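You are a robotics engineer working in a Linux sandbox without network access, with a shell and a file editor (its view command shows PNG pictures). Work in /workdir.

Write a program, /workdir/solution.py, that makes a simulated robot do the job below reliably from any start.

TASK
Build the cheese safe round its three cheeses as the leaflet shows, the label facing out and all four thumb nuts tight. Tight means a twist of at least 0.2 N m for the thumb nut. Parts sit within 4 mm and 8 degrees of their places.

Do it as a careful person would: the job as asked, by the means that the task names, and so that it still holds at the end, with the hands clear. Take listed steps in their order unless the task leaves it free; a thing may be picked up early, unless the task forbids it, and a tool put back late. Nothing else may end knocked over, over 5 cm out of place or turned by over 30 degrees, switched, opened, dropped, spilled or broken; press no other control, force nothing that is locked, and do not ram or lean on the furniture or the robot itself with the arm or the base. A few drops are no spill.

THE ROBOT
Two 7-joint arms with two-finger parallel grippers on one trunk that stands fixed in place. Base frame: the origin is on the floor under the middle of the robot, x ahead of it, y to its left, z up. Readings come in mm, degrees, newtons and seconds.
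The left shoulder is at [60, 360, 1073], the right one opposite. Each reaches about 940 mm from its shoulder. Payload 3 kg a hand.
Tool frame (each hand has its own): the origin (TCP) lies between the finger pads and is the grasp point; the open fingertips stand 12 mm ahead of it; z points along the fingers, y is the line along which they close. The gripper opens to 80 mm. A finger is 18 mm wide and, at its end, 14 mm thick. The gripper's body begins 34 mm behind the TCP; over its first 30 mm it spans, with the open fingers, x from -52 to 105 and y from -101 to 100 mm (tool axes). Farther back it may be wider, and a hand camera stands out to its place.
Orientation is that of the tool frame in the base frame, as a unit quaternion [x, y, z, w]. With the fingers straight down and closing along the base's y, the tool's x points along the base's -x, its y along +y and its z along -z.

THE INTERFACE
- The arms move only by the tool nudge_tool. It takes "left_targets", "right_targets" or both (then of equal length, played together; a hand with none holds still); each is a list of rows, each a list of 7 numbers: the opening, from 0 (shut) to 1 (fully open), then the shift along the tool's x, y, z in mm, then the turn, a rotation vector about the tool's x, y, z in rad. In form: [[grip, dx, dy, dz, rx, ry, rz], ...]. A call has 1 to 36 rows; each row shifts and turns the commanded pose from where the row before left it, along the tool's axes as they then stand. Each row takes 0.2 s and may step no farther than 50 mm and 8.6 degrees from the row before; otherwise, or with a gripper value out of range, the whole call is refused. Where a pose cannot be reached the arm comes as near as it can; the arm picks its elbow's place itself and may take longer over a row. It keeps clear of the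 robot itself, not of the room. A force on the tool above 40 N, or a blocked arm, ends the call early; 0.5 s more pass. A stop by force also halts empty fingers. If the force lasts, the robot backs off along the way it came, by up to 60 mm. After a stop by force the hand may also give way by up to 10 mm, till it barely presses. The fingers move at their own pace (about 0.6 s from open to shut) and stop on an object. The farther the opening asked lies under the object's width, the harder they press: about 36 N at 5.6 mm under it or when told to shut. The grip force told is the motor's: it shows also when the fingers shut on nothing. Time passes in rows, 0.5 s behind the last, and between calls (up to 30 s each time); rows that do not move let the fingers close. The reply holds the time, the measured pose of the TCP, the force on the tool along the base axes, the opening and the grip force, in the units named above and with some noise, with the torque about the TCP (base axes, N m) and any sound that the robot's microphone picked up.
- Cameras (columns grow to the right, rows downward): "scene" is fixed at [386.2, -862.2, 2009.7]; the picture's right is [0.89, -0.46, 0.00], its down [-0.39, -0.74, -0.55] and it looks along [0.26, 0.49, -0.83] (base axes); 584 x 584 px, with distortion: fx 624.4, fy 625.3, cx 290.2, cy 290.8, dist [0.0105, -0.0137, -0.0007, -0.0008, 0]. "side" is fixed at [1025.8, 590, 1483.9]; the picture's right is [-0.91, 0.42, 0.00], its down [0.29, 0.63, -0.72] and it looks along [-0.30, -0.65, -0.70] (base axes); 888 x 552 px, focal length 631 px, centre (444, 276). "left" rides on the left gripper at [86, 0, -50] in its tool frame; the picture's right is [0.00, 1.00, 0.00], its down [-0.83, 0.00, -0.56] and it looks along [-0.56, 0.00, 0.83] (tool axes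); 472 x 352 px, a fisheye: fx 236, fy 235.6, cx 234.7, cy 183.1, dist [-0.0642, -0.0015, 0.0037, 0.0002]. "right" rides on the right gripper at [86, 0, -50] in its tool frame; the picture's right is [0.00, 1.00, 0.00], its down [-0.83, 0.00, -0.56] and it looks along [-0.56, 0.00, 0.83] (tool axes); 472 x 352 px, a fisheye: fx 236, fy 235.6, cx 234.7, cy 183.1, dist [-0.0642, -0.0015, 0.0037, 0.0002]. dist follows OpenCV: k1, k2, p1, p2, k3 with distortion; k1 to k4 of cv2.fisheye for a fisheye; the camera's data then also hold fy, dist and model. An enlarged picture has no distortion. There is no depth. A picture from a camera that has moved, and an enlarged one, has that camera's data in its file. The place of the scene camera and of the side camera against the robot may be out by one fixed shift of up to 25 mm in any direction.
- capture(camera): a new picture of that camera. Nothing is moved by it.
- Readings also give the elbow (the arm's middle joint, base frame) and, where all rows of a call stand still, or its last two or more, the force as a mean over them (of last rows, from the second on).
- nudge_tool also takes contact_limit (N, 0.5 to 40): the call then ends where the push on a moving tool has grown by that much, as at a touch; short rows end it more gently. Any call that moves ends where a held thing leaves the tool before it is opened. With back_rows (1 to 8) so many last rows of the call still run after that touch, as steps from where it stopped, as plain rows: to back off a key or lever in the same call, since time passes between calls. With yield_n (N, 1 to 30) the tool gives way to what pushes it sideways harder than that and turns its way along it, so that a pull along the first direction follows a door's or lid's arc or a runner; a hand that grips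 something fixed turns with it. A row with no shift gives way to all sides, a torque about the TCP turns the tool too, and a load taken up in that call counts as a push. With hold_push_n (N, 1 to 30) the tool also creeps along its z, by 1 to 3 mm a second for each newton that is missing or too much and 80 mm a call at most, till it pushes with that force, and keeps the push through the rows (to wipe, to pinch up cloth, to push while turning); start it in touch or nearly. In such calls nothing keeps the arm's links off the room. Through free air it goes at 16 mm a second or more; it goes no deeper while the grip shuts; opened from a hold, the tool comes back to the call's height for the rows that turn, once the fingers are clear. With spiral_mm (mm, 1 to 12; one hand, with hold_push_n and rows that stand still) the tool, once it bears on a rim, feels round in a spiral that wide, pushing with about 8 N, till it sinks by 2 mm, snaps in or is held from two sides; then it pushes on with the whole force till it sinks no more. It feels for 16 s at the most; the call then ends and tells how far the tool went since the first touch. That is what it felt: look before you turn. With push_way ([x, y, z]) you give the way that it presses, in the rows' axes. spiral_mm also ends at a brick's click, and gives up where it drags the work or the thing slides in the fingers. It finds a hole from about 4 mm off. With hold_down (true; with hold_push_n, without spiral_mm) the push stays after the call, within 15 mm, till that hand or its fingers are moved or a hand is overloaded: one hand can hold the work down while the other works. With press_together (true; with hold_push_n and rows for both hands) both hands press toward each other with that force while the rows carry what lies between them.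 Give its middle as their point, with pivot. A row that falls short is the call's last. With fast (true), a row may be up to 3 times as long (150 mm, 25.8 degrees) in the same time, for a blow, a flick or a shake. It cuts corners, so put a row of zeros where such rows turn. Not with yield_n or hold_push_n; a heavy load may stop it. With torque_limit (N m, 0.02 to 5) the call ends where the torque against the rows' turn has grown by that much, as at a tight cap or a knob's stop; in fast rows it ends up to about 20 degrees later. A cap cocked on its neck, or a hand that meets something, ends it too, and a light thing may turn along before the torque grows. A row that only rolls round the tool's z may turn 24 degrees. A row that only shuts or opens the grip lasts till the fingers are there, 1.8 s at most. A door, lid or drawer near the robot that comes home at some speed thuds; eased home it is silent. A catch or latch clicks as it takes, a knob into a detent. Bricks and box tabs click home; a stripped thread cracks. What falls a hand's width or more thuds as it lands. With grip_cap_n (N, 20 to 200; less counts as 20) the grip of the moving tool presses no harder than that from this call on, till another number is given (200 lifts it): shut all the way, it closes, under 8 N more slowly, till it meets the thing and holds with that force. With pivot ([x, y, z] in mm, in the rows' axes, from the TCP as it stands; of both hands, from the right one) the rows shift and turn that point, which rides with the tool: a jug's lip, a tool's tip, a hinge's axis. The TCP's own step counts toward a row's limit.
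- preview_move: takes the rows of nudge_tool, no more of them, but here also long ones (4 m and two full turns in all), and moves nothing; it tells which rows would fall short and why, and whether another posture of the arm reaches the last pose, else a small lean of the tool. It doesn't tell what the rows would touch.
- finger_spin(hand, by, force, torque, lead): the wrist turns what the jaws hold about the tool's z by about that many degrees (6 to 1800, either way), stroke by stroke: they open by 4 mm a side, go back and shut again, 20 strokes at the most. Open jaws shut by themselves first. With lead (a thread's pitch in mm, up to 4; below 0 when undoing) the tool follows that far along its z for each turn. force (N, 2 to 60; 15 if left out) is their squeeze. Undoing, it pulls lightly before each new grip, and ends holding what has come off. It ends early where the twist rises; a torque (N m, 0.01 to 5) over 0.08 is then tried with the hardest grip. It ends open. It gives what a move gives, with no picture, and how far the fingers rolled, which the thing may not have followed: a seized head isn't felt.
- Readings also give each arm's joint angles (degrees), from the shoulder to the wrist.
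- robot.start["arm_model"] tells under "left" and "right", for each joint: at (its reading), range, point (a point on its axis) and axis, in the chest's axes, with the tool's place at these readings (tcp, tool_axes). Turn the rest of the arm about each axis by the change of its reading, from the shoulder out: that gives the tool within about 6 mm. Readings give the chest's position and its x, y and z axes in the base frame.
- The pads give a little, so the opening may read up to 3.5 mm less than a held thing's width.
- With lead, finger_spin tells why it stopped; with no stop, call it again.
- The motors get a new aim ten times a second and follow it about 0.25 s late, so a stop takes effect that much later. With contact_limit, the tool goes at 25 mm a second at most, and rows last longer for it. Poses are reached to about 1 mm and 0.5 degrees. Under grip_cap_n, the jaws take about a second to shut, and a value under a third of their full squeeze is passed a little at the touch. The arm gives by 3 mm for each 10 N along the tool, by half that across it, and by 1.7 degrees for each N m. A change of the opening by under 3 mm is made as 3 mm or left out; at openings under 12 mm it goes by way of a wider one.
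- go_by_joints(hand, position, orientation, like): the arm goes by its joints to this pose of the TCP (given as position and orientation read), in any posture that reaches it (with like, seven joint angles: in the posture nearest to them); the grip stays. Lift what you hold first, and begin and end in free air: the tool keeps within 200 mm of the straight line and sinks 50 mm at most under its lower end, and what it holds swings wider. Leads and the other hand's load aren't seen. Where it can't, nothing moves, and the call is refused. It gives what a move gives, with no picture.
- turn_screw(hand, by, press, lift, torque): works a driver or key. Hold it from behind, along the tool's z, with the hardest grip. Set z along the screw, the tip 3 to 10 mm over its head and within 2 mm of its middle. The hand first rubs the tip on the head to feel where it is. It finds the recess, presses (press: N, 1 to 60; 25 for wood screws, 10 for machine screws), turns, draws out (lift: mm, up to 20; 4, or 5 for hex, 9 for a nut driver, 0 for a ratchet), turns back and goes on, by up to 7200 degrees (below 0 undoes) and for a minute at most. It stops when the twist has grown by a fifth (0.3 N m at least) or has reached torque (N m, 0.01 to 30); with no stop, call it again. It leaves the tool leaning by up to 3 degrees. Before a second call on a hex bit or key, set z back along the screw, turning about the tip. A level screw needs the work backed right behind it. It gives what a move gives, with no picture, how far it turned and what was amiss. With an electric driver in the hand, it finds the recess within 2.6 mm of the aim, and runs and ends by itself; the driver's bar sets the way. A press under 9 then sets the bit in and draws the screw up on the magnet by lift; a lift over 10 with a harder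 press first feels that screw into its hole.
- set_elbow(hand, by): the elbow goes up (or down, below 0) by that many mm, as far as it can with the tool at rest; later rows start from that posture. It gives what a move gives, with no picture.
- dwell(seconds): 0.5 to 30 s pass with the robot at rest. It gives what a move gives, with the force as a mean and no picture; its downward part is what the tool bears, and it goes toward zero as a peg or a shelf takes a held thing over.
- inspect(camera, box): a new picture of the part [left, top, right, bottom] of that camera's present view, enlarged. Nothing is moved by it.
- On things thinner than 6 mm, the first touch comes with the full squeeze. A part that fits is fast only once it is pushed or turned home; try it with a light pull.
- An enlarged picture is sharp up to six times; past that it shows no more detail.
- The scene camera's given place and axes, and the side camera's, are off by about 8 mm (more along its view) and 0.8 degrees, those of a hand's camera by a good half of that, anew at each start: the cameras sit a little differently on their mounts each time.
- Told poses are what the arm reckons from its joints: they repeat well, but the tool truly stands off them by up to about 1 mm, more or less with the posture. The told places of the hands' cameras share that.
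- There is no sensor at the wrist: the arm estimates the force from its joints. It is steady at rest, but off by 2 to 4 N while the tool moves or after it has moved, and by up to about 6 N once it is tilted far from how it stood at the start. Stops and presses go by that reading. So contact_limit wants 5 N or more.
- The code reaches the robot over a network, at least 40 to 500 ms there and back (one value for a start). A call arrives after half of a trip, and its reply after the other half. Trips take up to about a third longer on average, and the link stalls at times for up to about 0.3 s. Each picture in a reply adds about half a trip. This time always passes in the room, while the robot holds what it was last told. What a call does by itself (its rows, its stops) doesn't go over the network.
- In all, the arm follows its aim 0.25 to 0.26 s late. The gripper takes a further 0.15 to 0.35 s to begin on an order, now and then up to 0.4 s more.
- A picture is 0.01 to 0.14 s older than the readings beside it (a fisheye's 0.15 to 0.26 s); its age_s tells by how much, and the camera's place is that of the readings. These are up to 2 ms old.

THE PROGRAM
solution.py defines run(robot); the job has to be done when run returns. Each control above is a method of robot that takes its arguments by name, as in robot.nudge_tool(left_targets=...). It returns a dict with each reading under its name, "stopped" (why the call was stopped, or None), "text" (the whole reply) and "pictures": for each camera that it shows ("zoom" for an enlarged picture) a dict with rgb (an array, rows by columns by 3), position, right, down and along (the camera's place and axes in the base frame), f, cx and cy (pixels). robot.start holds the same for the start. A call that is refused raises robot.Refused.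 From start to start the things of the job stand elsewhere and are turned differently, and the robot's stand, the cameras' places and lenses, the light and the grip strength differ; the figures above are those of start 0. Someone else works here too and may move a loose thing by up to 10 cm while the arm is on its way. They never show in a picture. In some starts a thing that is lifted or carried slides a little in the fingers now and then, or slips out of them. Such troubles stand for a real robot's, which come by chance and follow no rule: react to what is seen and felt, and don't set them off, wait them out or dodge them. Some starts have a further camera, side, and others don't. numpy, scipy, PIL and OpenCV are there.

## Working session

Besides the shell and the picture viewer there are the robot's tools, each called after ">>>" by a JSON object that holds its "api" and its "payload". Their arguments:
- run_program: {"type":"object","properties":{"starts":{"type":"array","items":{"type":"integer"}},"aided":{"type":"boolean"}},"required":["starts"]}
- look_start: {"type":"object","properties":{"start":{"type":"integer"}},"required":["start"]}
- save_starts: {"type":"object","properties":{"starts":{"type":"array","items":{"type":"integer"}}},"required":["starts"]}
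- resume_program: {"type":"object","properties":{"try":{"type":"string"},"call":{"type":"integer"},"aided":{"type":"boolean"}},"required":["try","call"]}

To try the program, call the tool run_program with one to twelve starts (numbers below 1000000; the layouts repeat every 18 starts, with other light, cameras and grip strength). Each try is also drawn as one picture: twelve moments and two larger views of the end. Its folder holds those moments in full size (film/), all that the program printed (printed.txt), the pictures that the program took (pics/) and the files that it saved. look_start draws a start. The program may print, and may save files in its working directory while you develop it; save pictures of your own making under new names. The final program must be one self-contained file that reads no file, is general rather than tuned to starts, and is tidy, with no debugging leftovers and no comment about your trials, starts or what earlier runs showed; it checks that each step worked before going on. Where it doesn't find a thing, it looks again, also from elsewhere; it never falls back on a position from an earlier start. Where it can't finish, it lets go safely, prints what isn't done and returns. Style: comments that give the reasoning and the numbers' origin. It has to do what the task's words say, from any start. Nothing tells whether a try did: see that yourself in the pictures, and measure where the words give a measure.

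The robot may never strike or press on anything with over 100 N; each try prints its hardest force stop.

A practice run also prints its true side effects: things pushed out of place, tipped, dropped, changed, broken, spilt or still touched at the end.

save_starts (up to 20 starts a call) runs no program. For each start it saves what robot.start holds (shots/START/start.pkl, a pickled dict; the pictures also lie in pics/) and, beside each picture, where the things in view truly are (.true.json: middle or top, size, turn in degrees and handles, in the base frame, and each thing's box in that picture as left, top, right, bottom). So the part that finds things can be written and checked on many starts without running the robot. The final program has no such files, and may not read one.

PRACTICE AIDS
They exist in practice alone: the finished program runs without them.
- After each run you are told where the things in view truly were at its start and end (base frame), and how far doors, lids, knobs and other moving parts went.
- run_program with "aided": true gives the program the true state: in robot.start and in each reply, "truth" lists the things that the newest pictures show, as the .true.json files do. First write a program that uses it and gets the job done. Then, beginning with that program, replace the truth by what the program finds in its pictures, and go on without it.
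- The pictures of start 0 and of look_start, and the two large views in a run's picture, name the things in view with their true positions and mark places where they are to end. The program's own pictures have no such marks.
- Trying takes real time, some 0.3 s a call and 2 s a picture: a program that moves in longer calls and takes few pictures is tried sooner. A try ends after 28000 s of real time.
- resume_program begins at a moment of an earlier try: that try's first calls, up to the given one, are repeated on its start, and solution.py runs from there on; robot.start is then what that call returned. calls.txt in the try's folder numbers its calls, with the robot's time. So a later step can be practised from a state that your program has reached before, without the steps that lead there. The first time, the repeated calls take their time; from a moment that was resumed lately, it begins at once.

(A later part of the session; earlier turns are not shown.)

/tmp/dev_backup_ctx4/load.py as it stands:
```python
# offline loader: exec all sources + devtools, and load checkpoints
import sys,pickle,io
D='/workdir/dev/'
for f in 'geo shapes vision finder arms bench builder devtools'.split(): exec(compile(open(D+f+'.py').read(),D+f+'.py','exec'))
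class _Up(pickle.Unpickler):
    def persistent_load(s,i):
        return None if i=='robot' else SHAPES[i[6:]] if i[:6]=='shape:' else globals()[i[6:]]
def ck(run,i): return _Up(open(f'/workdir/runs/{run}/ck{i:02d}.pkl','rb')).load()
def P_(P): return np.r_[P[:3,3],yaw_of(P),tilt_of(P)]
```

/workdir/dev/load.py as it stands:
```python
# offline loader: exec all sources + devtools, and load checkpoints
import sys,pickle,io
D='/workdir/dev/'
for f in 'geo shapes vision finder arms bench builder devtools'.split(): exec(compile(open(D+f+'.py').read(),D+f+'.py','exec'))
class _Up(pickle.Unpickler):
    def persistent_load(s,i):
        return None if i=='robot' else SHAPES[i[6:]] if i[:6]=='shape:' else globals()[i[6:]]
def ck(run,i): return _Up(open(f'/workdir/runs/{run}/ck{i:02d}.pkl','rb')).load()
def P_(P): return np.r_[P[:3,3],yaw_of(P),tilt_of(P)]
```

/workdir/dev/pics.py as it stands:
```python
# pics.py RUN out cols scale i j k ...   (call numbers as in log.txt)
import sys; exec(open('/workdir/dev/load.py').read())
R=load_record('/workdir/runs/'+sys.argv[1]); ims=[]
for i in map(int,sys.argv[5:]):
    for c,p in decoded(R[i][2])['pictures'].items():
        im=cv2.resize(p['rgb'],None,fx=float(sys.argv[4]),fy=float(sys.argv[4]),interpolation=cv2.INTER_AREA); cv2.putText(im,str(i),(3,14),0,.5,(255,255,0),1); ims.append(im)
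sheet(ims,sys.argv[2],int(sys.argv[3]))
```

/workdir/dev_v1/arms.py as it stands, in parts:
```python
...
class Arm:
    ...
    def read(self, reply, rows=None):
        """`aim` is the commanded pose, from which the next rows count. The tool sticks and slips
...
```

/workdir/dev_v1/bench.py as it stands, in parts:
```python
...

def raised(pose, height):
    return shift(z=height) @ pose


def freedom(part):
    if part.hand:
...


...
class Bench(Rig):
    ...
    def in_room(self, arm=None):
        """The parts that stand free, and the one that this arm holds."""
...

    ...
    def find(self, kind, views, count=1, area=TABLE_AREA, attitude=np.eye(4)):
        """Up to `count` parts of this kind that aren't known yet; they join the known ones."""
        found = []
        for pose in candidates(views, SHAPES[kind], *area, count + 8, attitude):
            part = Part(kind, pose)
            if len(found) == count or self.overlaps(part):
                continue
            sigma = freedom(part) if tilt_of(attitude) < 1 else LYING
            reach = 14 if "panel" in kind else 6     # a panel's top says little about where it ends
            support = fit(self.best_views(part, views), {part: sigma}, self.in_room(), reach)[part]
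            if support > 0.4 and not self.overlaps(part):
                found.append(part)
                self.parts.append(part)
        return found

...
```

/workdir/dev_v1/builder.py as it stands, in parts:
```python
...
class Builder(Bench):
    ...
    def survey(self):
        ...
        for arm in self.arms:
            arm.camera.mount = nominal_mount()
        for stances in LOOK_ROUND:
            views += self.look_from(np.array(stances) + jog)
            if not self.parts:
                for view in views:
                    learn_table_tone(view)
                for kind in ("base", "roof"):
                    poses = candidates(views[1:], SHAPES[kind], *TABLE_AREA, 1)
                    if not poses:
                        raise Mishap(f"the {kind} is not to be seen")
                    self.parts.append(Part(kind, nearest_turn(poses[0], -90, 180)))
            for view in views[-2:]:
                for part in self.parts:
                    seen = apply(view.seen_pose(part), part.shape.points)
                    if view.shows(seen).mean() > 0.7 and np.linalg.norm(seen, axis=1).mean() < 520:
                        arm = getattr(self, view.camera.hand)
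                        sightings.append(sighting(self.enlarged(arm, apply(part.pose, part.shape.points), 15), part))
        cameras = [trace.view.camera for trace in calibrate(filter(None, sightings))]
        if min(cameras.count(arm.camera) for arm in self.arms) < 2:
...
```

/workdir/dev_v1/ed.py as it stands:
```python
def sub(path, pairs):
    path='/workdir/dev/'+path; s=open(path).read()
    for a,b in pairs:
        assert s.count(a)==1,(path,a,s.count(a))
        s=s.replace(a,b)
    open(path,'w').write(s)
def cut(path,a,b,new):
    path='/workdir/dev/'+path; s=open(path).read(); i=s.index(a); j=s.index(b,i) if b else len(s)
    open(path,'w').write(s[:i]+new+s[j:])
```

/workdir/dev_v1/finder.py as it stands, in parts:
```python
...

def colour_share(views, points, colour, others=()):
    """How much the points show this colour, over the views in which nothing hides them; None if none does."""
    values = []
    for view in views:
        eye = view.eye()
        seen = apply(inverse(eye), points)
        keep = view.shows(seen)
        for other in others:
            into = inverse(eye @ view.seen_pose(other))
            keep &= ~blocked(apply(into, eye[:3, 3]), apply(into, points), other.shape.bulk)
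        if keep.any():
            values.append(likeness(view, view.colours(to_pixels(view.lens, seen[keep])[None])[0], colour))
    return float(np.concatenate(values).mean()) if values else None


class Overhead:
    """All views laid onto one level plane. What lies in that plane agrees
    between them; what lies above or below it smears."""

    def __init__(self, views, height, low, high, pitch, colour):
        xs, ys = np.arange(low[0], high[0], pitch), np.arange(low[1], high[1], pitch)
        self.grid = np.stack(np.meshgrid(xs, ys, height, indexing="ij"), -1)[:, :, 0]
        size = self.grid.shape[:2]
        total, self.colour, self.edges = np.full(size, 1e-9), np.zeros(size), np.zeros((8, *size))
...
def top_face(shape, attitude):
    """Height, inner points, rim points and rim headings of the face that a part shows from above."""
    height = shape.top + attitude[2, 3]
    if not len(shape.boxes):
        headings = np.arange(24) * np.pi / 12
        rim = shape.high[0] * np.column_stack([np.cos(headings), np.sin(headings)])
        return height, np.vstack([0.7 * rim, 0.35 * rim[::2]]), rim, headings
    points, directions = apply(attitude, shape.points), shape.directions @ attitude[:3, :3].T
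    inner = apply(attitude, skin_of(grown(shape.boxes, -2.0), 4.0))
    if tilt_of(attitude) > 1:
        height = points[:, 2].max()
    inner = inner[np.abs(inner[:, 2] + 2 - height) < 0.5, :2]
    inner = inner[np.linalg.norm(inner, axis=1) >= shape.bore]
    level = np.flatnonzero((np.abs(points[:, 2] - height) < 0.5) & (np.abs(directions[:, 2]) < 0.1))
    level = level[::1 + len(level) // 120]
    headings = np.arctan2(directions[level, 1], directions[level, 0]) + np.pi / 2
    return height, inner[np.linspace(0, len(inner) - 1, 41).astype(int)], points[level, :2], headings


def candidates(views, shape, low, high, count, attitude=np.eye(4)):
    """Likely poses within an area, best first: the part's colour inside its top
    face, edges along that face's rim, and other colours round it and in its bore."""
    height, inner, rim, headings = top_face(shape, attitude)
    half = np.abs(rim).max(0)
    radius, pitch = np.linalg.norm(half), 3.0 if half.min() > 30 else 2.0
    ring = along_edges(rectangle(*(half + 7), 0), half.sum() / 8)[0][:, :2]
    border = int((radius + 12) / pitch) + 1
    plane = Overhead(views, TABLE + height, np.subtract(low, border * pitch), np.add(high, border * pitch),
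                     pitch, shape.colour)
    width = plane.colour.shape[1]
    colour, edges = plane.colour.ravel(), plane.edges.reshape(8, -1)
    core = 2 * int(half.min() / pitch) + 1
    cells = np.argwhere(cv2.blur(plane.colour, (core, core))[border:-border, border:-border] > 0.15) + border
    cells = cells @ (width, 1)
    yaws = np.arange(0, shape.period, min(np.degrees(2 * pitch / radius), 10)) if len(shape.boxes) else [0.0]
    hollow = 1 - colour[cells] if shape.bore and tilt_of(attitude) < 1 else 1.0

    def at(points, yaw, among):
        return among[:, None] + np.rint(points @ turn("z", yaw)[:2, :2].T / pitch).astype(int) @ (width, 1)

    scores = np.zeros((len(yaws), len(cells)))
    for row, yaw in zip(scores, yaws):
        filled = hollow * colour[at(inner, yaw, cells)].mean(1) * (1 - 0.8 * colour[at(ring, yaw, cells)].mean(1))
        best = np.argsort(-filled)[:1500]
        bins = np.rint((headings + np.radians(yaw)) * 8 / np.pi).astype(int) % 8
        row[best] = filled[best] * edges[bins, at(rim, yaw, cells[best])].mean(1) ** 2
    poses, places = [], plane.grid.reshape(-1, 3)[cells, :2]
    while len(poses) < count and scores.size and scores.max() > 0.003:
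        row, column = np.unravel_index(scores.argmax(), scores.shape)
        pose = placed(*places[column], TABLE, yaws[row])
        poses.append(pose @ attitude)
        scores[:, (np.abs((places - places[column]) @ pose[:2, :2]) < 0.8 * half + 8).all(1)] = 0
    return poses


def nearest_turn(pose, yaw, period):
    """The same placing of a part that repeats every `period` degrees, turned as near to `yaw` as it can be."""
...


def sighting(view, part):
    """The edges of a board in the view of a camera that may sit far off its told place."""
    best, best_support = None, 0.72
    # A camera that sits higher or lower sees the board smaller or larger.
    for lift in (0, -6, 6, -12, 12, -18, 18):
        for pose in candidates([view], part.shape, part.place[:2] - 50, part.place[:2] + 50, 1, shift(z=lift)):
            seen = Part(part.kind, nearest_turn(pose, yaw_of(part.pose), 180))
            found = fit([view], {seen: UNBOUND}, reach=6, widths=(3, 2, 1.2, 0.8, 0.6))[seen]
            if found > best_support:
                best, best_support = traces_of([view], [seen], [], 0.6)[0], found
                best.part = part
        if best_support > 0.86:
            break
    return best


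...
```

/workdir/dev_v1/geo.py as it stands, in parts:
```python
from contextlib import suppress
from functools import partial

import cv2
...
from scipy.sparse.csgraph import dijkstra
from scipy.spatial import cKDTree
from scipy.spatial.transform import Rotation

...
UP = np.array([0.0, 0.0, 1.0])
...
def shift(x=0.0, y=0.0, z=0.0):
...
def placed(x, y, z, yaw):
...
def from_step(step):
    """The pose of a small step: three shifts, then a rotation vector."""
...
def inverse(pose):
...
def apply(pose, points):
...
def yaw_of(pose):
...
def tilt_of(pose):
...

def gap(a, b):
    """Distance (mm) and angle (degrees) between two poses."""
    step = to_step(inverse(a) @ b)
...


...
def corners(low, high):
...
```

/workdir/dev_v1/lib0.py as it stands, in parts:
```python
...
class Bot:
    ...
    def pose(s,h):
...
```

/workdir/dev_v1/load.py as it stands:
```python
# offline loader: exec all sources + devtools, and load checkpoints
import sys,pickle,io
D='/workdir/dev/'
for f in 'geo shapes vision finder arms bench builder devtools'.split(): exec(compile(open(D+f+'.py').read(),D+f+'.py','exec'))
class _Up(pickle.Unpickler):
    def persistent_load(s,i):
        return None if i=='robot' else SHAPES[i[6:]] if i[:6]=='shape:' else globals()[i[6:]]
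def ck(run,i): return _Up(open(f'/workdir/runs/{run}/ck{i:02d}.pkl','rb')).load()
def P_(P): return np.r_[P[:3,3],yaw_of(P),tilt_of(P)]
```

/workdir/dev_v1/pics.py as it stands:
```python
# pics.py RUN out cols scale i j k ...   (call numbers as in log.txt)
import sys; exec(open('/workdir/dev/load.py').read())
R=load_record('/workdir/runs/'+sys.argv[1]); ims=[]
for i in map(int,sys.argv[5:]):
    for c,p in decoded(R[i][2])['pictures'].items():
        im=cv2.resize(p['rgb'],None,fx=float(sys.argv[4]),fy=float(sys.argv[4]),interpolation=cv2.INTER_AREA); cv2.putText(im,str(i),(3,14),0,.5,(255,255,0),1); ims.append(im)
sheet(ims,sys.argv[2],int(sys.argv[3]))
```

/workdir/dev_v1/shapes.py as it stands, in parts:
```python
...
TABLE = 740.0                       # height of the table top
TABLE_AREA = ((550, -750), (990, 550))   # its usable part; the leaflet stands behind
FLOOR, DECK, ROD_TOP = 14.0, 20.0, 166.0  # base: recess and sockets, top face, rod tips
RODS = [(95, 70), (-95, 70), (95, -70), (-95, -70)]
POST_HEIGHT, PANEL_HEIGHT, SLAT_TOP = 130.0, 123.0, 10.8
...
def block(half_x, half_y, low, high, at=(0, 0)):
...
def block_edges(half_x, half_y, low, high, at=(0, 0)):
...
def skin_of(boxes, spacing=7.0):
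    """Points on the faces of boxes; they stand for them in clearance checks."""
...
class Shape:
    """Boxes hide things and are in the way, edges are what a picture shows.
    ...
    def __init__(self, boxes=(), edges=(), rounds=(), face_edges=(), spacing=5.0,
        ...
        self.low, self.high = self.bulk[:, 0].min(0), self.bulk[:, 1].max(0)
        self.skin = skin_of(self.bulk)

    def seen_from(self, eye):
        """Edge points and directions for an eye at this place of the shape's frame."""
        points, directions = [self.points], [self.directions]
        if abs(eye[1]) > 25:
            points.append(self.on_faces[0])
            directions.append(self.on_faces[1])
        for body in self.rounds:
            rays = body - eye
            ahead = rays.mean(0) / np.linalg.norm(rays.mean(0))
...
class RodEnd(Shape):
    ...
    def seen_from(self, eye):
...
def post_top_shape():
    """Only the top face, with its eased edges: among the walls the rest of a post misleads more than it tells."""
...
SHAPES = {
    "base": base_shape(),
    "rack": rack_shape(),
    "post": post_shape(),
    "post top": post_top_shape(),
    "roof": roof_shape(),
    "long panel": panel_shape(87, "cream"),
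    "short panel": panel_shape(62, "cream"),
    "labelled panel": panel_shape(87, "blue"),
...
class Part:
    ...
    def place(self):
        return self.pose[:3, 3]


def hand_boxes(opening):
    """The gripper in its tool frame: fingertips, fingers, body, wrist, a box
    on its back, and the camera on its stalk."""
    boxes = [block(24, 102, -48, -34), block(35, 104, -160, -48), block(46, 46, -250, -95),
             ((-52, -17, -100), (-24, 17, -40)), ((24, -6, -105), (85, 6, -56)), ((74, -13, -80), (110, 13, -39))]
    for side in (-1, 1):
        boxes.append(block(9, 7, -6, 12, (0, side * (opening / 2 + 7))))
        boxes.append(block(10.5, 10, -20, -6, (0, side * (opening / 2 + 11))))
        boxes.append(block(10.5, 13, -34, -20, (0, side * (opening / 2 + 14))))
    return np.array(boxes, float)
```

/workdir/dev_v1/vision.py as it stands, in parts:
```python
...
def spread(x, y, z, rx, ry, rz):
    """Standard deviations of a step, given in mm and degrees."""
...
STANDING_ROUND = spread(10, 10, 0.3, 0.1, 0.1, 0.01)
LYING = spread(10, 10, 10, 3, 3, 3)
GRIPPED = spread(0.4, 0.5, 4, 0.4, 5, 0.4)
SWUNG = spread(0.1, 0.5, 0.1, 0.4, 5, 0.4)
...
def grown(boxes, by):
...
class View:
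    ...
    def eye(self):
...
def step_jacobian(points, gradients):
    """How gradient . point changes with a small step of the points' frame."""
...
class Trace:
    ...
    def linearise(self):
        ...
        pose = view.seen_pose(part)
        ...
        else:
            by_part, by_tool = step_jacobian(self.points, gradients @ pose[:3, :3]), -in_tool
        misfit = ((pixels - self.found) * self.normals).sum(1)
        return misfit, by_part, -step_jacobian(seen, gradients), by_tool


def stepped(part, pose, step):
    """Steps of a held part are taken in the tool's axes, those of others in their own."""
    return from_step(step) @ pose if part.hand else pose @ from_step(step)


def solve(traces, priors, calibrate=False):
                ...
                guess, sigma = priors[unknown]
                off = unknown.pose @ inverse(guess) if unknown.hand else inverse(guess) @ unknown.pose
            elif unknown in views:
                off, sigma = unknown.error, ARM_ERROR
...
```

View /tmp/edge.png

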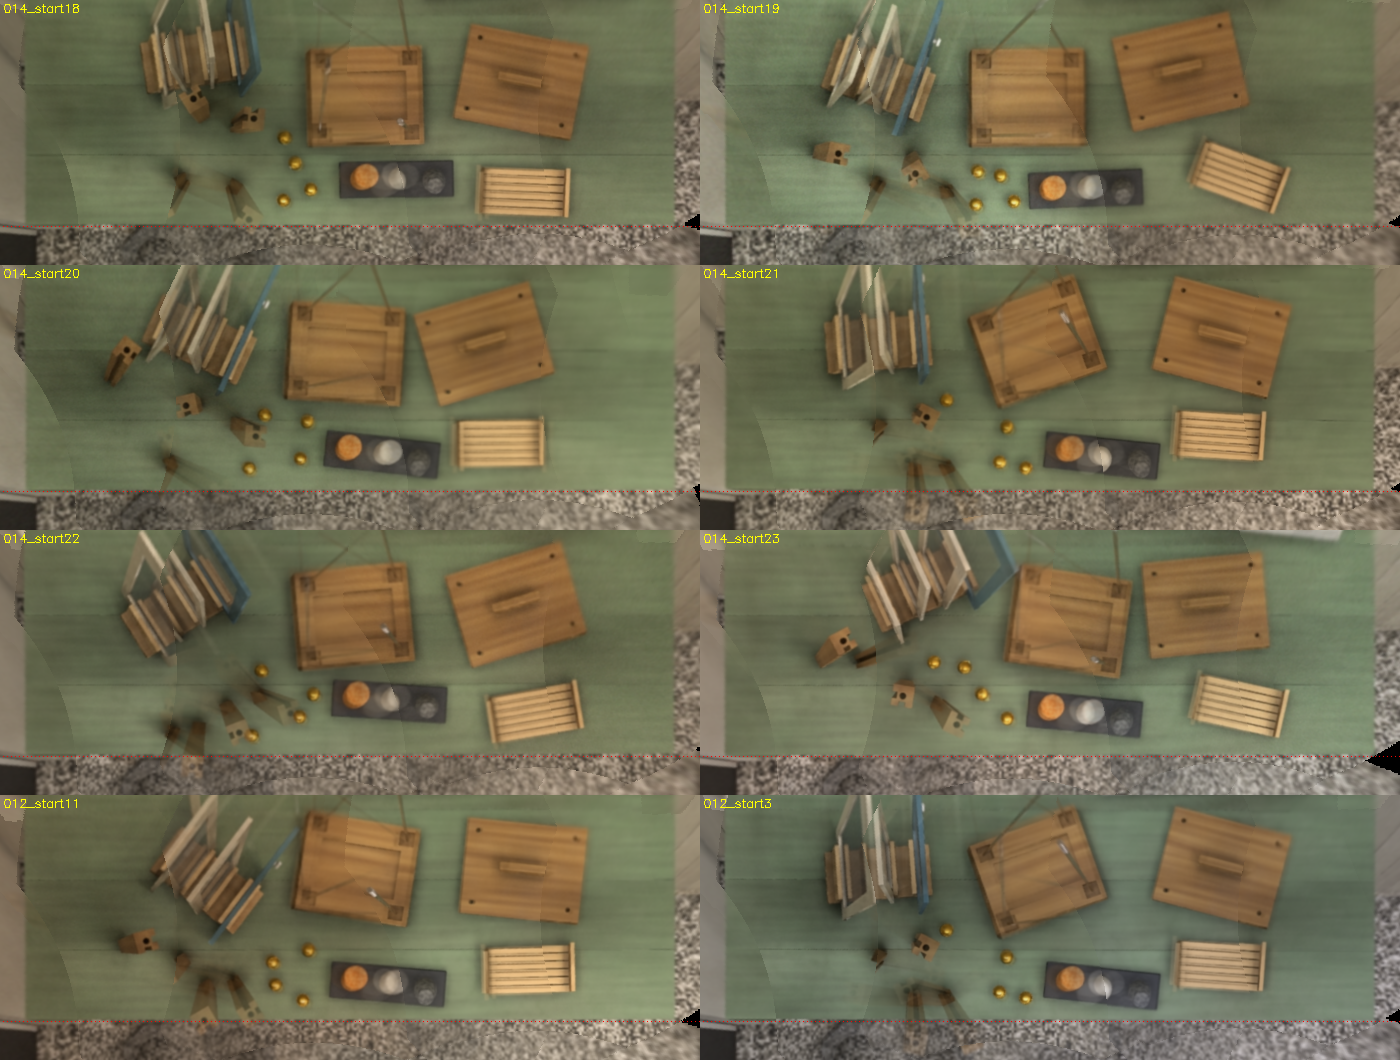

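```bash
cd /workdir; cat > /tmp/e1.py <<'E'
exec(open('/workdir/dev/ed.py').read())
sub('geo.py',[("from scipy.spatial import cKDTree\n",""),
("from functools import partial\n","from functools import cache, partial\n"),
('''def gap(a, b):''','''def raised(pose, height):
    return shift(z=height) @ pose


def gap(a, b):''')])
sub('shapes.py',[
('''TABLE_AREA = ((550, -750), (990, 550))   # its usable part; the leaflet stands behind
''','''TABLE_AREA = ((550, -750), (990, 550))   # its usable part; the leaflet stands behind
TABLE_BLOCK = np.array([[(548, -752, 0), (1250, 552, TABLE)]])
'''),
('''        self.skin = skin_of(self.bulk)
''','''        self.skin = skin_of(self.bulk)
        self.hull = np.vstack([corners(*box) for box in self.boxes] + self.rounds)
        self.middle = UP * self.high[2] / 2
        self.is_round = not len(self.boxes)

    def resting(self, attitude):
        """Turned like this, with its middle over the origin and its lowest point on the plane."""
        x, y, _ = apply(attitude, self.middle)
        return shift(-x, -y, -apply(attitude, self.hull)[:, 2].min()) @ attitude
'''),
('''    "post top": post_top_shape(),
''','''    "post top": post_top_shape(),
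    "lying post": Shape([block(13, 13, 0, POST_HEIGHT)], block_edges(13, 13, 0, POST_HEIGHT), spacing=2.5,
                        colour="wood"),     # without grooves: they may lie on any side
'''),
('''        return self.pose[:3, 3]


def hand_boxes''','''        return self.pose[:3, 3]

    @property
    def middle(self):
        return apply(self.pose, self.shape.middle)

    @property
    def has_fallen(self):
        return tilt_of(self.pose) > 45


def hand_boxes'''),
('''    return np.array(boxes, float)
''','''    return np.array(boxes, float)


@cache
def hand_skin(opening):
    return skin_of(hand_boxes(opening), 10.0)
''')])
sub('vision.py',[
('''LYING = spread(10, 10, 10, 3, 3, 3)
''','''PROPPED = spread(10, 10, 6, 6, 6, 10)
'''),
('''        else:
            by_part, by_tool = step_jacobian(self.points, gradients @ pose[:3, :3]), -in_tool
''','''        else:
            into = inverse(step_axes(part, part.pose)) @ part.pose @ inverse(pose)
            by_part, by_tool = step_jacobian(apply(into, seen), gradients @ into[:3, :3].T), -in_tool
'''),
('''def stepped(part, pose, step):
    """Steps of a held part are taken in the tool's axes, those of others in their own."""
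    return from_step(step) @ pose if part.hand else pose @ from_step(step)
''','''def step_axes(part, pose):
    """Steps of a held part are taken in the tool's axes, those of others in level axes that turn with them."""
    return np.eye(4) if part.hand else placed(*apply(pose, part.shape.middle)[:2], pose[2, 3], yaw_of(pose))


def stepped(part, pose, step):
    axes = step_axes(part, pose)
    return axes @ from_step(step) @ inverse(axes) @ pose
'''),
('''                off = unknown.pose @ inverse(guess) if unknown.hand else inverse(guess) @ unknown.pose
''','''                axes = step_axes(unknown, guess)
                off = inverse(axes) @ unknown.pose @ inverse(guess) @ axes
''')])
cut('finder.py','def colour_share','class Overhead','')
sub('finder.py',[
('''    height = shape.top + attitude[2, 3]
    if not len(shape.boxes):
        headings = np.arange(24) * np.pi / 12
        rim = shape.high[0] * np.column_stack([np.cos(headings), np.sin(headings)])
        return height, np.vstack([0.7 * rim, 0.35 * rim[::2]]), rim, headings
    points, directions = apply(attitude, shape.points), shape.directions @ attitude[:3, :3].T
    inner = apply(attitude, skin_of(grown(shape.boxes, -2.0), 4.0))
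    if tilt_of(attitude) > 1:
        height = points[:, 2].max()
''','''    height = shape.top + attitude[2, 3] if tilt_of(attitude) < 1 else apply(attitude, shape.hull)[:, 2].max()
    if shape.is_round:
        headings = np.arange(24) * np.pi / 12
        rim = shape.high[0] * np.column_stack([np.cos(headings), np.sin(headings)])
        return height, np.vstack([0.7 * rim, 0.35 * rim[::2]]), rim, headings
    points, directions = shape.seen_from(1000 * attitude[2, :3])
    points, directions = apply(attitude, points), directions @ attitude[:3, :3].T
    inner = apply(attitude, skin_of(grown(shape.boxes, -2.0), 4.0))
'''),
('''    """Likely poses within an area, best first: the part's colour inside its top
    face, edges along that face's rim, and other colours round it and in its bore."""''',
'''    """Likely poses within an area, with their scores, best first: the part's colour inside
    its top face, edges along that face's rim, and other colours round it and in its bore."""'''),
('''    yaws = np.arange(0, shape.period, min(np.degrees(2 * pitch / radius), 10)) if len(shape.boxes) else [0.0]
    hollow = 1 - colour[cells] if shape.bore and tilt_of(attitude) < 1 else 1.0
''','''    yaws = [0.0] if shape.is_round else np.arange(0, shape.period, min(np.degrees(2 * pitch / radius), 10))
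    hollow = 1 - colour[cells] if shape.bore else 1.0
'''),
('''    poses, places = [], plane.grid.reshape(-1, 3)[cells, :2]
    while len(poses) < count''','''    found, places = [], plane.grid.reshape(-1, 3)[cells, :2]
    while len(found) < count'''),
('''        poses.append(pose @ attitude)
''','''        found.append((pose @ attitude, scores[row, column]))
'''),
('''< 0.8 * half + 8).all(1)] = 0
    return poses
''','''< 0.8 * half + 8).all(1)] = 0
    return found
'''),
('''        for pose in candidates([view]''','''        for pose, _ in candidates([view]''')])
sub('bench.py',[('''def raised(pose, height):
    return shift(z=height) @ pose


''',''),("for pose in candidates(views, SHAPES[kind]","for pose, _ in candidates(views, SHAPES[kind]"),
("            sigma = freedom(part) if tilt_of(attitude) < 1 else LYING\n",""),("{part: sigma}, self.in_room(), reach)[part]","{part: freedom(part)}, self.in_room(), reach)[part]")])
sub('builder.py',[('''                    poses = candidates(views[1:], SHAPES[kind], *TABLE_AREA, 1)
                    if not poses:''','''                    found = candidates(views[1:], SHAPES[kind], *TABLE_AREA, 1)
                    if not found:'''),("nearest_turn(poses[0], -90, 180)","nearest_turn(found[0][0], -90, 180)")])
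E
python3 /tmp/e1.py; sed -n 76,139p dev/x4.py | cut -c1-220; for s in 0 5 2 4; do grep -a -E "DROP|T (far|near)" runs/015_start$s/log.txt | cut -c1-230; done
```

```text
    part.pose=placed(*spot,TABLE,0); b.withdraw(arm); t=None
    for tw in (-70,0,70):
        p=np.r_[spot,TABLE]; b.travel(arm,b.lookout(arm,tool_pose(*spot,1010,arm.easy_yaw(p)+tw)@shift(50))); b.picture(arm); t=_tr(R,kind,p,others) or t; N('T far',kind,_s(t))
    part.kind='dropped'
    if not t or t['centre'][2]<700: part.pose=shift(0,0,0); part.c=np.zeros(3); return None
    c=part.c=np.array(t['centre']); r=np.linalg.norm(part.shape.high-part.shape.low)/2*.8; h=t['foot_top_z'][1]-TABLE
    part.shape=Shape([block(r,r,0,h)]); part.pose=placed(*c[:2],TABLE,0); SHAPES['d%d'%len(SHAPES)]=part.shape
    cl=b.cloud()
    for tw,z in ((-45,60),(45,60)):
        P=tool_pose(*c[:2],TABLE+h+z,arm.easy_yaw(c)+tw)
        while clearance(P,80,cl)<12: P=raised(P,10)
        b.travel(arm,arm.within_reach(P,10)); b.enlarged(arm,c+corners((-r,-r,-10),(r,r,10)),10); t=_tr(R,kind,c,others) or t; N('T near',kind,_s(t))
    return t
def drops(b,S):
    R=b.robot; N=R.note; arm=b.right
    plan=[('goat cheese',(780,-230),110,60*(S==0)),('ashed cheese',(790,-130),110,50*(S==5)),('washed cheese',(740,-60),110,60*(S==5)),
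          ('nut',(720,-250),150,0),('nut',(800,-200),150,60),('nut',(760,-100),80,0),('nut',(720,-170),30,60*(S==0)),('post',(760,-170),120,0),('post',(740,-40),10,0)]
    for i,(kind,spot,h,tilt) in enumerate(plan):
        N('=====',21+i,kind)
        try:
            part=b.fetch(kind,nut_grips() if kind=='nut' else post_grips() if kind=='post' else cheese_grips(kind))
            _drop(b,arm,part,spot,h,tilt,(0,40,20) if h>10 else (0,60,0))
        except Mishap as e: N('MISHAP',e); b.recover()
def panels(b,S):
    R=b.robot; N=R.note; L=b.left
    for i,(kind,spot) in enumerate({2:[('labelled panel',(710,-120)),('short panel',(700,10))],4:[('labelled panel',(785,-100)),('short panel',(785,10))]}[S]):
        N('=====',21+i,kind)
        panel=min(b.loose(kind),key=lambda p:np.linalg.norm(p.place-L.shoulder)); b.take(L,panel,corner_grips(panel)); b.feel(L,raised(L.aim,32),limit=10.)
        end=-np.sign(L.grip.pose[0,3]); b.travel(L,b.tool_for(L,placed(*spot,TABLE+60,-90*end))); b.move({L:[L.aim@turn('x',(8 if S==2 else -8))]})
        half=panel.shape.high[0]; others=[p.place+(0,0,61.5) for p in b.parts if p is not panel]
        b.leave(L); L.opening=60.; b.play({L:L.rows([L.aim@shift(z=-60)],15.)+L.still(3)}); panel.pose=placed(*spot,TABLE,0); t=None
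        arm=b.right
        for tw in (-70,0,70):
            p=np.r_[spot,TABLE]; b.travel(arm,b.lookout(arm,tool_pose(*spot,1010,arm.easy_yaw(p)+tw)@shift(50))); b.picture(arm); t=_tr(R,kind,p,others) or t; N('T far',kind,_s(t))
        panel.kind='dropped'; c=np.array(t['centre']); F=placed(*c,t['yaw']); panel.pose=F@turn('x',90)@shift(z=-61.5)
        if F[0,1]<0: F=F@turn('z',180)
        yaw=yaw_of(F)%180; rail=apply(F,(0,-54.5,0)); yaw+=180*(abs(arm.twist(placed(*rail,yaw)))>abs(arm.twist(placed(*rail,yaw+180))))
        top=t['foot_top_z'][1]; G=tool_pose(*rail[:2],top+12,yaw)
        b.travel(arm,raised(G,70),26.); b.enlarged(arm,apply(panel.pose,panel.shape.skin),10); N('T near',_s(_tr(R,kind,c,others)))
        b.move({arm:[raised(G,4)]}); b.feel(arm,raised(G,-22),6.,1.0); N('TOUCH tip z',arm.pose[2,3]-12); b.enlarged(arm,apply(arm.pose,corners((-25,-25,0),(25,25,14))),5)
        b.move({arm:[raised(arm.pose,.2)]},settle=1); b.set_opening(arm,0.); b.enlarged(arm,apply(arm.pose,corners((-25,-25,0),(25,25,14))),5)
        def T(tag): b.picture(arm); N('T',tag,'w',arm.width,_s(_tr(R,kind,arm.pose[:3,3],others)))
        T('shut')
        for h,st in ((8,2),(20,5),(100,15)):
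            b.play({arm:arm.rows([raised(arm.aim,h)],st)+arm.still(2)}); T('up%d'%h)
        if arm.width>8:
            b.play({arm:arm.rows([tool_pose(620,-100,TABLE+150,270)],25.)+arm.still(2)}); T('moved')
            for lean in (45,90):
                N('stop',b.play({arm:arm.rows([tool_pose(620,-100,TABLE+150,270,0,lean)],25.,6.)+arm.still(2)}),arm.joints); T('lean%d'%lean)
            b.play({arm:arm.rows([tool_pose(620,-100,TABLE+150,270)],25.,6.)+arm.still(2)}); T('back')
            b.play({arm:arm.rows([tool_pose(760,-220,TABLE+100,270),tool_pose(760,-220,TABLE+45,270)],25.)})
        b.set_opening(arm,40.); b.play({arm:arm.still(3)}); T('dropped'); b.travel(arm,arm.rest)
    N('===== 25 reach')
    for arm,y,yaw,sg in ((b.right,-150,270,1),(b.left,20,90,-1)):
        b.travel(arm,tool_pose(620,y,1000,yaw),60.)
        for st in ((560,y,980,yaw,0,45*sg),(500,y,950,yaw,0,90*sg),(490,y,745,yaw,0,90*sg),(500,y,950,yaw,0,90*sg),(620,y,1000,yaw,0,0)):
            N('stop',b.play({arm:arm.rows([tool_pose(*st)],35.)+arm.still(1)}),arm.joints)
        e=arm.easy_yaw((680,y))
        for yw in (e-70,e,e+70):
            for tilt in (-70,0,40,0):
                N('stop',round(yw-e),tilt,b.play({arm:arm.rows([tool_pose(680,y,1000,yw,tilt)],35.)+arm.still(1)}),arm.joints)
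        b.travel(arm,arm.rest)
def EXTRA(b,S):
    (nuts if S in(21,23) else drops if S in(0,5) else panels)(b,S)
[70 101] DROP goat cheese (780, -230) 110 60
[72 106] T far goat cheese {'centre': [767.0, -212.0, 761.0], 'yaw': 112.0, 'tilt': 106, 'foot_top_z': [734.0, 789.0]}
[74 108] T far goat cheese {'centre': [767.0, -212.0, 761.0], 'yaw': 112.0, 'tilt': 106, 'foot_top_z': [734.0, 789.0]}
[76 111] T far goat cheese {'centre': [767.0, -212.0, 761.0], 'yaw': 112.0, 'tilt': 106, 'foot_top_z': [734.0, 789.0]}
[78 115] T near goat cheese {'centre': [767.0, -212.0, 761.0], 'yaw': 112.0, 'tilt': 106, 'foot_top_z': [734.0, 789.0]}
[80 118] T near goat cheese {'centre': [767.0, -212.0, 761.0], 'yaw': 112.0, 'tilt': 106, 'foot_top_z': [734.0, 789.0]}
[88 131] DROP ashed cheese (790, -130) 110 0
[90 134] T far ashed cheese {'centre': [790.0, -127.0, 764.0], 'yaw': -89.0, 'tilt': 0, 'foot_top_z': [740.0, 788.0]}
[92 137] T far ashed cheese {'centre': [790.0, -127.0, 764.0], 'yaw': -89.0, 'tilt': 0, 'foot_top_z': [740.0, 788.0]}
[94 140] T far ashed cheese {'centre': [790.0, -127.0, 764.0], 'yaw': -89.0, 'tilt': 0, 'foot_top_z': [740.0, 788.0]}
[96 144] T near ashed cheese {'centre': [790.0, -127.0, 764.0], 'yaw': -89.0, 'tilt': 0, 'foot_top_z': [740.0, 788.0]}
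[98 147] T near ashed cheese {'centre': [790.0, -127.0, 764.0], 'yaw': -89.0, 'tilt': 0, 'foot_top_z': [740.0, 788.0]}
[121 183] DROP nut (720, -250) 150 0
[123 186] T far nut None
[125 189] T far nut None
[127 192] T far nut None
[136 207] DROP nut (800, -200) 150 60
[75 106] DROP goat cheese (780, -230) 110 0
[77 110] T far goat cheese {'centre': [782.0, -221.0, 756.0], 'yaw': -95.0, 'tilt': 0, 'foot_top_z': [740.0, 771.0]}
[79 113] T far goat cheese {'centre': [782.0, -221.0, 756.0], 'yaw': -95.0, 'tilt': 0, 'foot_top_z': [740.0, 771.0]}
[81 116] T far goat cheese {'centre': [782.0, -221.0, 756.0], 'yaw': -95.0, 'tilt': 0, 'foot_top_z': [740.0, 771.0]}
[83 120] T near goat cheese {'centre': [782.0, -221.0, 756.0], 'yaw': -95.0, 'tilt': 0, 'foot_top_z': [740.0, 771.0]}
[85 123] T near goat cheese {'centre': [782.0, -221.0, 756.0], 'yaw': -95.0, 'tilt': 0, 'foot_top_z': [740.0, 771.0]}
[94 139] DROP ashed cheese (790, -130) 110 50
[105 157] DROP washed cheese (740, -60) 110 60
[115 172] DROP nut (720, -250) 150 0
[117 176] T far nut {'centre': [733.0, -309.0, 749.0], 'yaw': 82.0, 'tilt': 180, 'foot_top_z': [740.0, 758.0]}
[119 179] T far nut {'centre': [733.0, -309.0, 749.0], 'yaw': 82.0, 'tilt': 180, 'foot_top_z': [740.0, 758.0]}
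[121 182] T far nut {'centre': [733.0, -309.0, 749.0], 'yaw': 82.0, 'tilt': 180, 'foot_top_z': [740.0, 758.0]}
[123 186] T near nut {'centre': [733.0, -309.0, 749.0], 'yaw': 82.0, 'tilt': 180, 'foot_top_z': [740.0, 758.0]}
[125 190] T near nut {'centre': [733.0, -309.0, 749.0], 'yaw': 82.0, 'tilt': 180, 'foot_top_z': [740.0, 758.0]}
[147 218] DROP post (760, -170) 120 0
[149 221] T far post {'centre': [759.0, -161.0, 805.0], 'yaw': -115.0, 'tilt': 0, 'foot_top_z': [740.0, 870.0]}
[151 224] T far post {'centre': [759.0, -161.0, 805.0], 'yaw': -115.0, 'tilt': 0, 'foot_top_z': [740.0, 870.0]}
[153 227] T far post {'centre': [759.0, -161.0, 805.0], 'yaw': -115.0, 'tilt': 0, 'foot_top_z': [740.0, 870.0]}
[155 231] T near post {'centre': [759.0, -161.0, 805.0], 'yaw': -115.0, 'tilt': 0, 'foot_top_z': [740.0, 870.0]}
[157 234] T near post {'centre': [759.0, -161.0, 805.0], 'yaw': -115.0, 'tilt': 0, 'foot_top_z': [740.0, 870.0]}
[178 269] DROP post (740, -40) 10 0
[180 273] T far post {'centre': [740.0, -35.0, 805.0], 'yaw': 14.0, 'tilt': 0, 'foot_top_z': [740.0, 870.0]}
[182 275] T far post {'centre': [740.0, -35.0, 805.0], 'yaw': 14.0, 'tilt': 0, 'foot_top_z': [740.0, 870.0]}
[184 278] T far post {'centre': [740.0, -35.0, 805.0], 'yaw': 14.0, 'tilt': 0, 'foot_top_z': [740.0, 870.0]}
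[186 282] T near post {'centre': [740.0, -35.0, 805.0], 'yaw': 14.0, 'tilt': 0, 'foot_top_z': [740.0, 870.0]}
[188 286] T near post {'centre': [740.0, -35.0, 805.0], 'yaw': 14.0, 'tilt': 0, 'foot_top_z': [740.0, 870.0]}
[73 115] T far labelled panel {'centre': [759.0, -155.0, 749.0], 'yaw': -90.0, 'tilt': 90, 'foot_top_z': [740.0, 757.0]}
[75 118] T far labelled panel {'centre': [759.0, -155.0, 749.0], 'yaw': -90.0, 'tilt': 90, 'foot_top_z': [740.0, 757.0]}
[77 121] T far labelled panel {'centre': [759.0, -155.0, 749.0], 'yaw': -90.0, 'tilt': 90, 'foot_top_z': [740.0, 757.0]}
[79 123] T near {'centre': [759.0, -155.0, 749.0], 'yaw': -90.0, 'tilt': 90, 'foot_top_z': [740.0, 757.0]}
[107 165] T far short panel {'centre': [750.0, 50.0, 755.0], 'yaw': -77.0, 'tilt': 96, 'foot_top_z': [740.0, 769.0]}
[109 168] T far short panel {'centre': [750.0, 50.0, 755.0], 'yaw': -77.0, 'tilt': 96, 'foot_top_z': [740.0, 769.0]}
[111 171] T far short panel {'centre': [750.0, 50.0, 755.0], 'yaw': -77.0, 'tilt': 96, 'foot_top_z': [740.0, 769.0]}
[113 174] T near {'centre': [750.0, 50.0, 755.0], 'yaw': -77.0, 'tilt': 96, 'foot_top_z': [740.0, 769.0]}
[71 122] T far labelled panel {'centre': [726.0, -87.0, 759.0], 'yaw': -84.0, 'tilt': 68, 'foot_top_z': [728.0, 790.0]}
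[73 125] T far labelled panel {'centre': [726.0, -87.0, 759.0], 'yaw': -84.0, 'tilt': 68, 'foot_top_z': [728.0, 790.0]}
[75 128] T far labelled panel {'centre': [726.0, -87.0, 759.0], 'yaw': -84.0, 'tilt': 68, 'foot_top_z': [728.0, 790.0]}
[77 131] T near {'centre': [726.0, -87.0, 759.0], 'yaw': -84.0, 'tilt': 68, 'foot_top_z': [728.0, 790.0]}
[105 179] T far short panel {'centre': [739.0, 21.0, 758.0], 'yaw': -90.0, 'tilt': 81, 'foot_top_z': [744.0, 772.0]}
[107 182] T far short panel {'centre': [739.0, 21.0, 758.0], 'yaw': -90.0, 'tilt': 81, 'foot_top_z': [744.0, 772.0]}
[109 185] T far short panel {'centre': [739.0, 21.0, 758.0], 'yaw': -90.0, 'tilt': 81, 'foot_top_z': [744.0, 772.0]}
[111 188] T near {'centre': [739.0, 21.0, 758.0], 'yaw': -90.0, 'tilt': 81, 'foot_top_z': [744.0, 772.0]}
```

```bash
cd /workdir; python3 dev/pics.py 015_start2 /tmp/a.png 4 0.8 73 77 79 107 109 111 113; python3 dev/pics.py 015_start4 /tmp/b.png 4 0.8 71 75 77 105 107 109 111; python3 - <<'E'
import cv2,numpy as np
a,b=cv2.imread('/tmp/a.png'),cv2.imread('/tmp/b.png'); w=max(a.shape[1],b.shape[1])
im=np.vstack([np.pad(x,((0,0),(0,w-x.shape[1]),(0,0))) for x in(a,b)]); cv2.imwrite('/tmp/a.png',cv2.resize(im,None,fx=1400/w,fy=1400/w,interpolation=cv2.INTER_AREA))
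E
```

```text
(no output)
```

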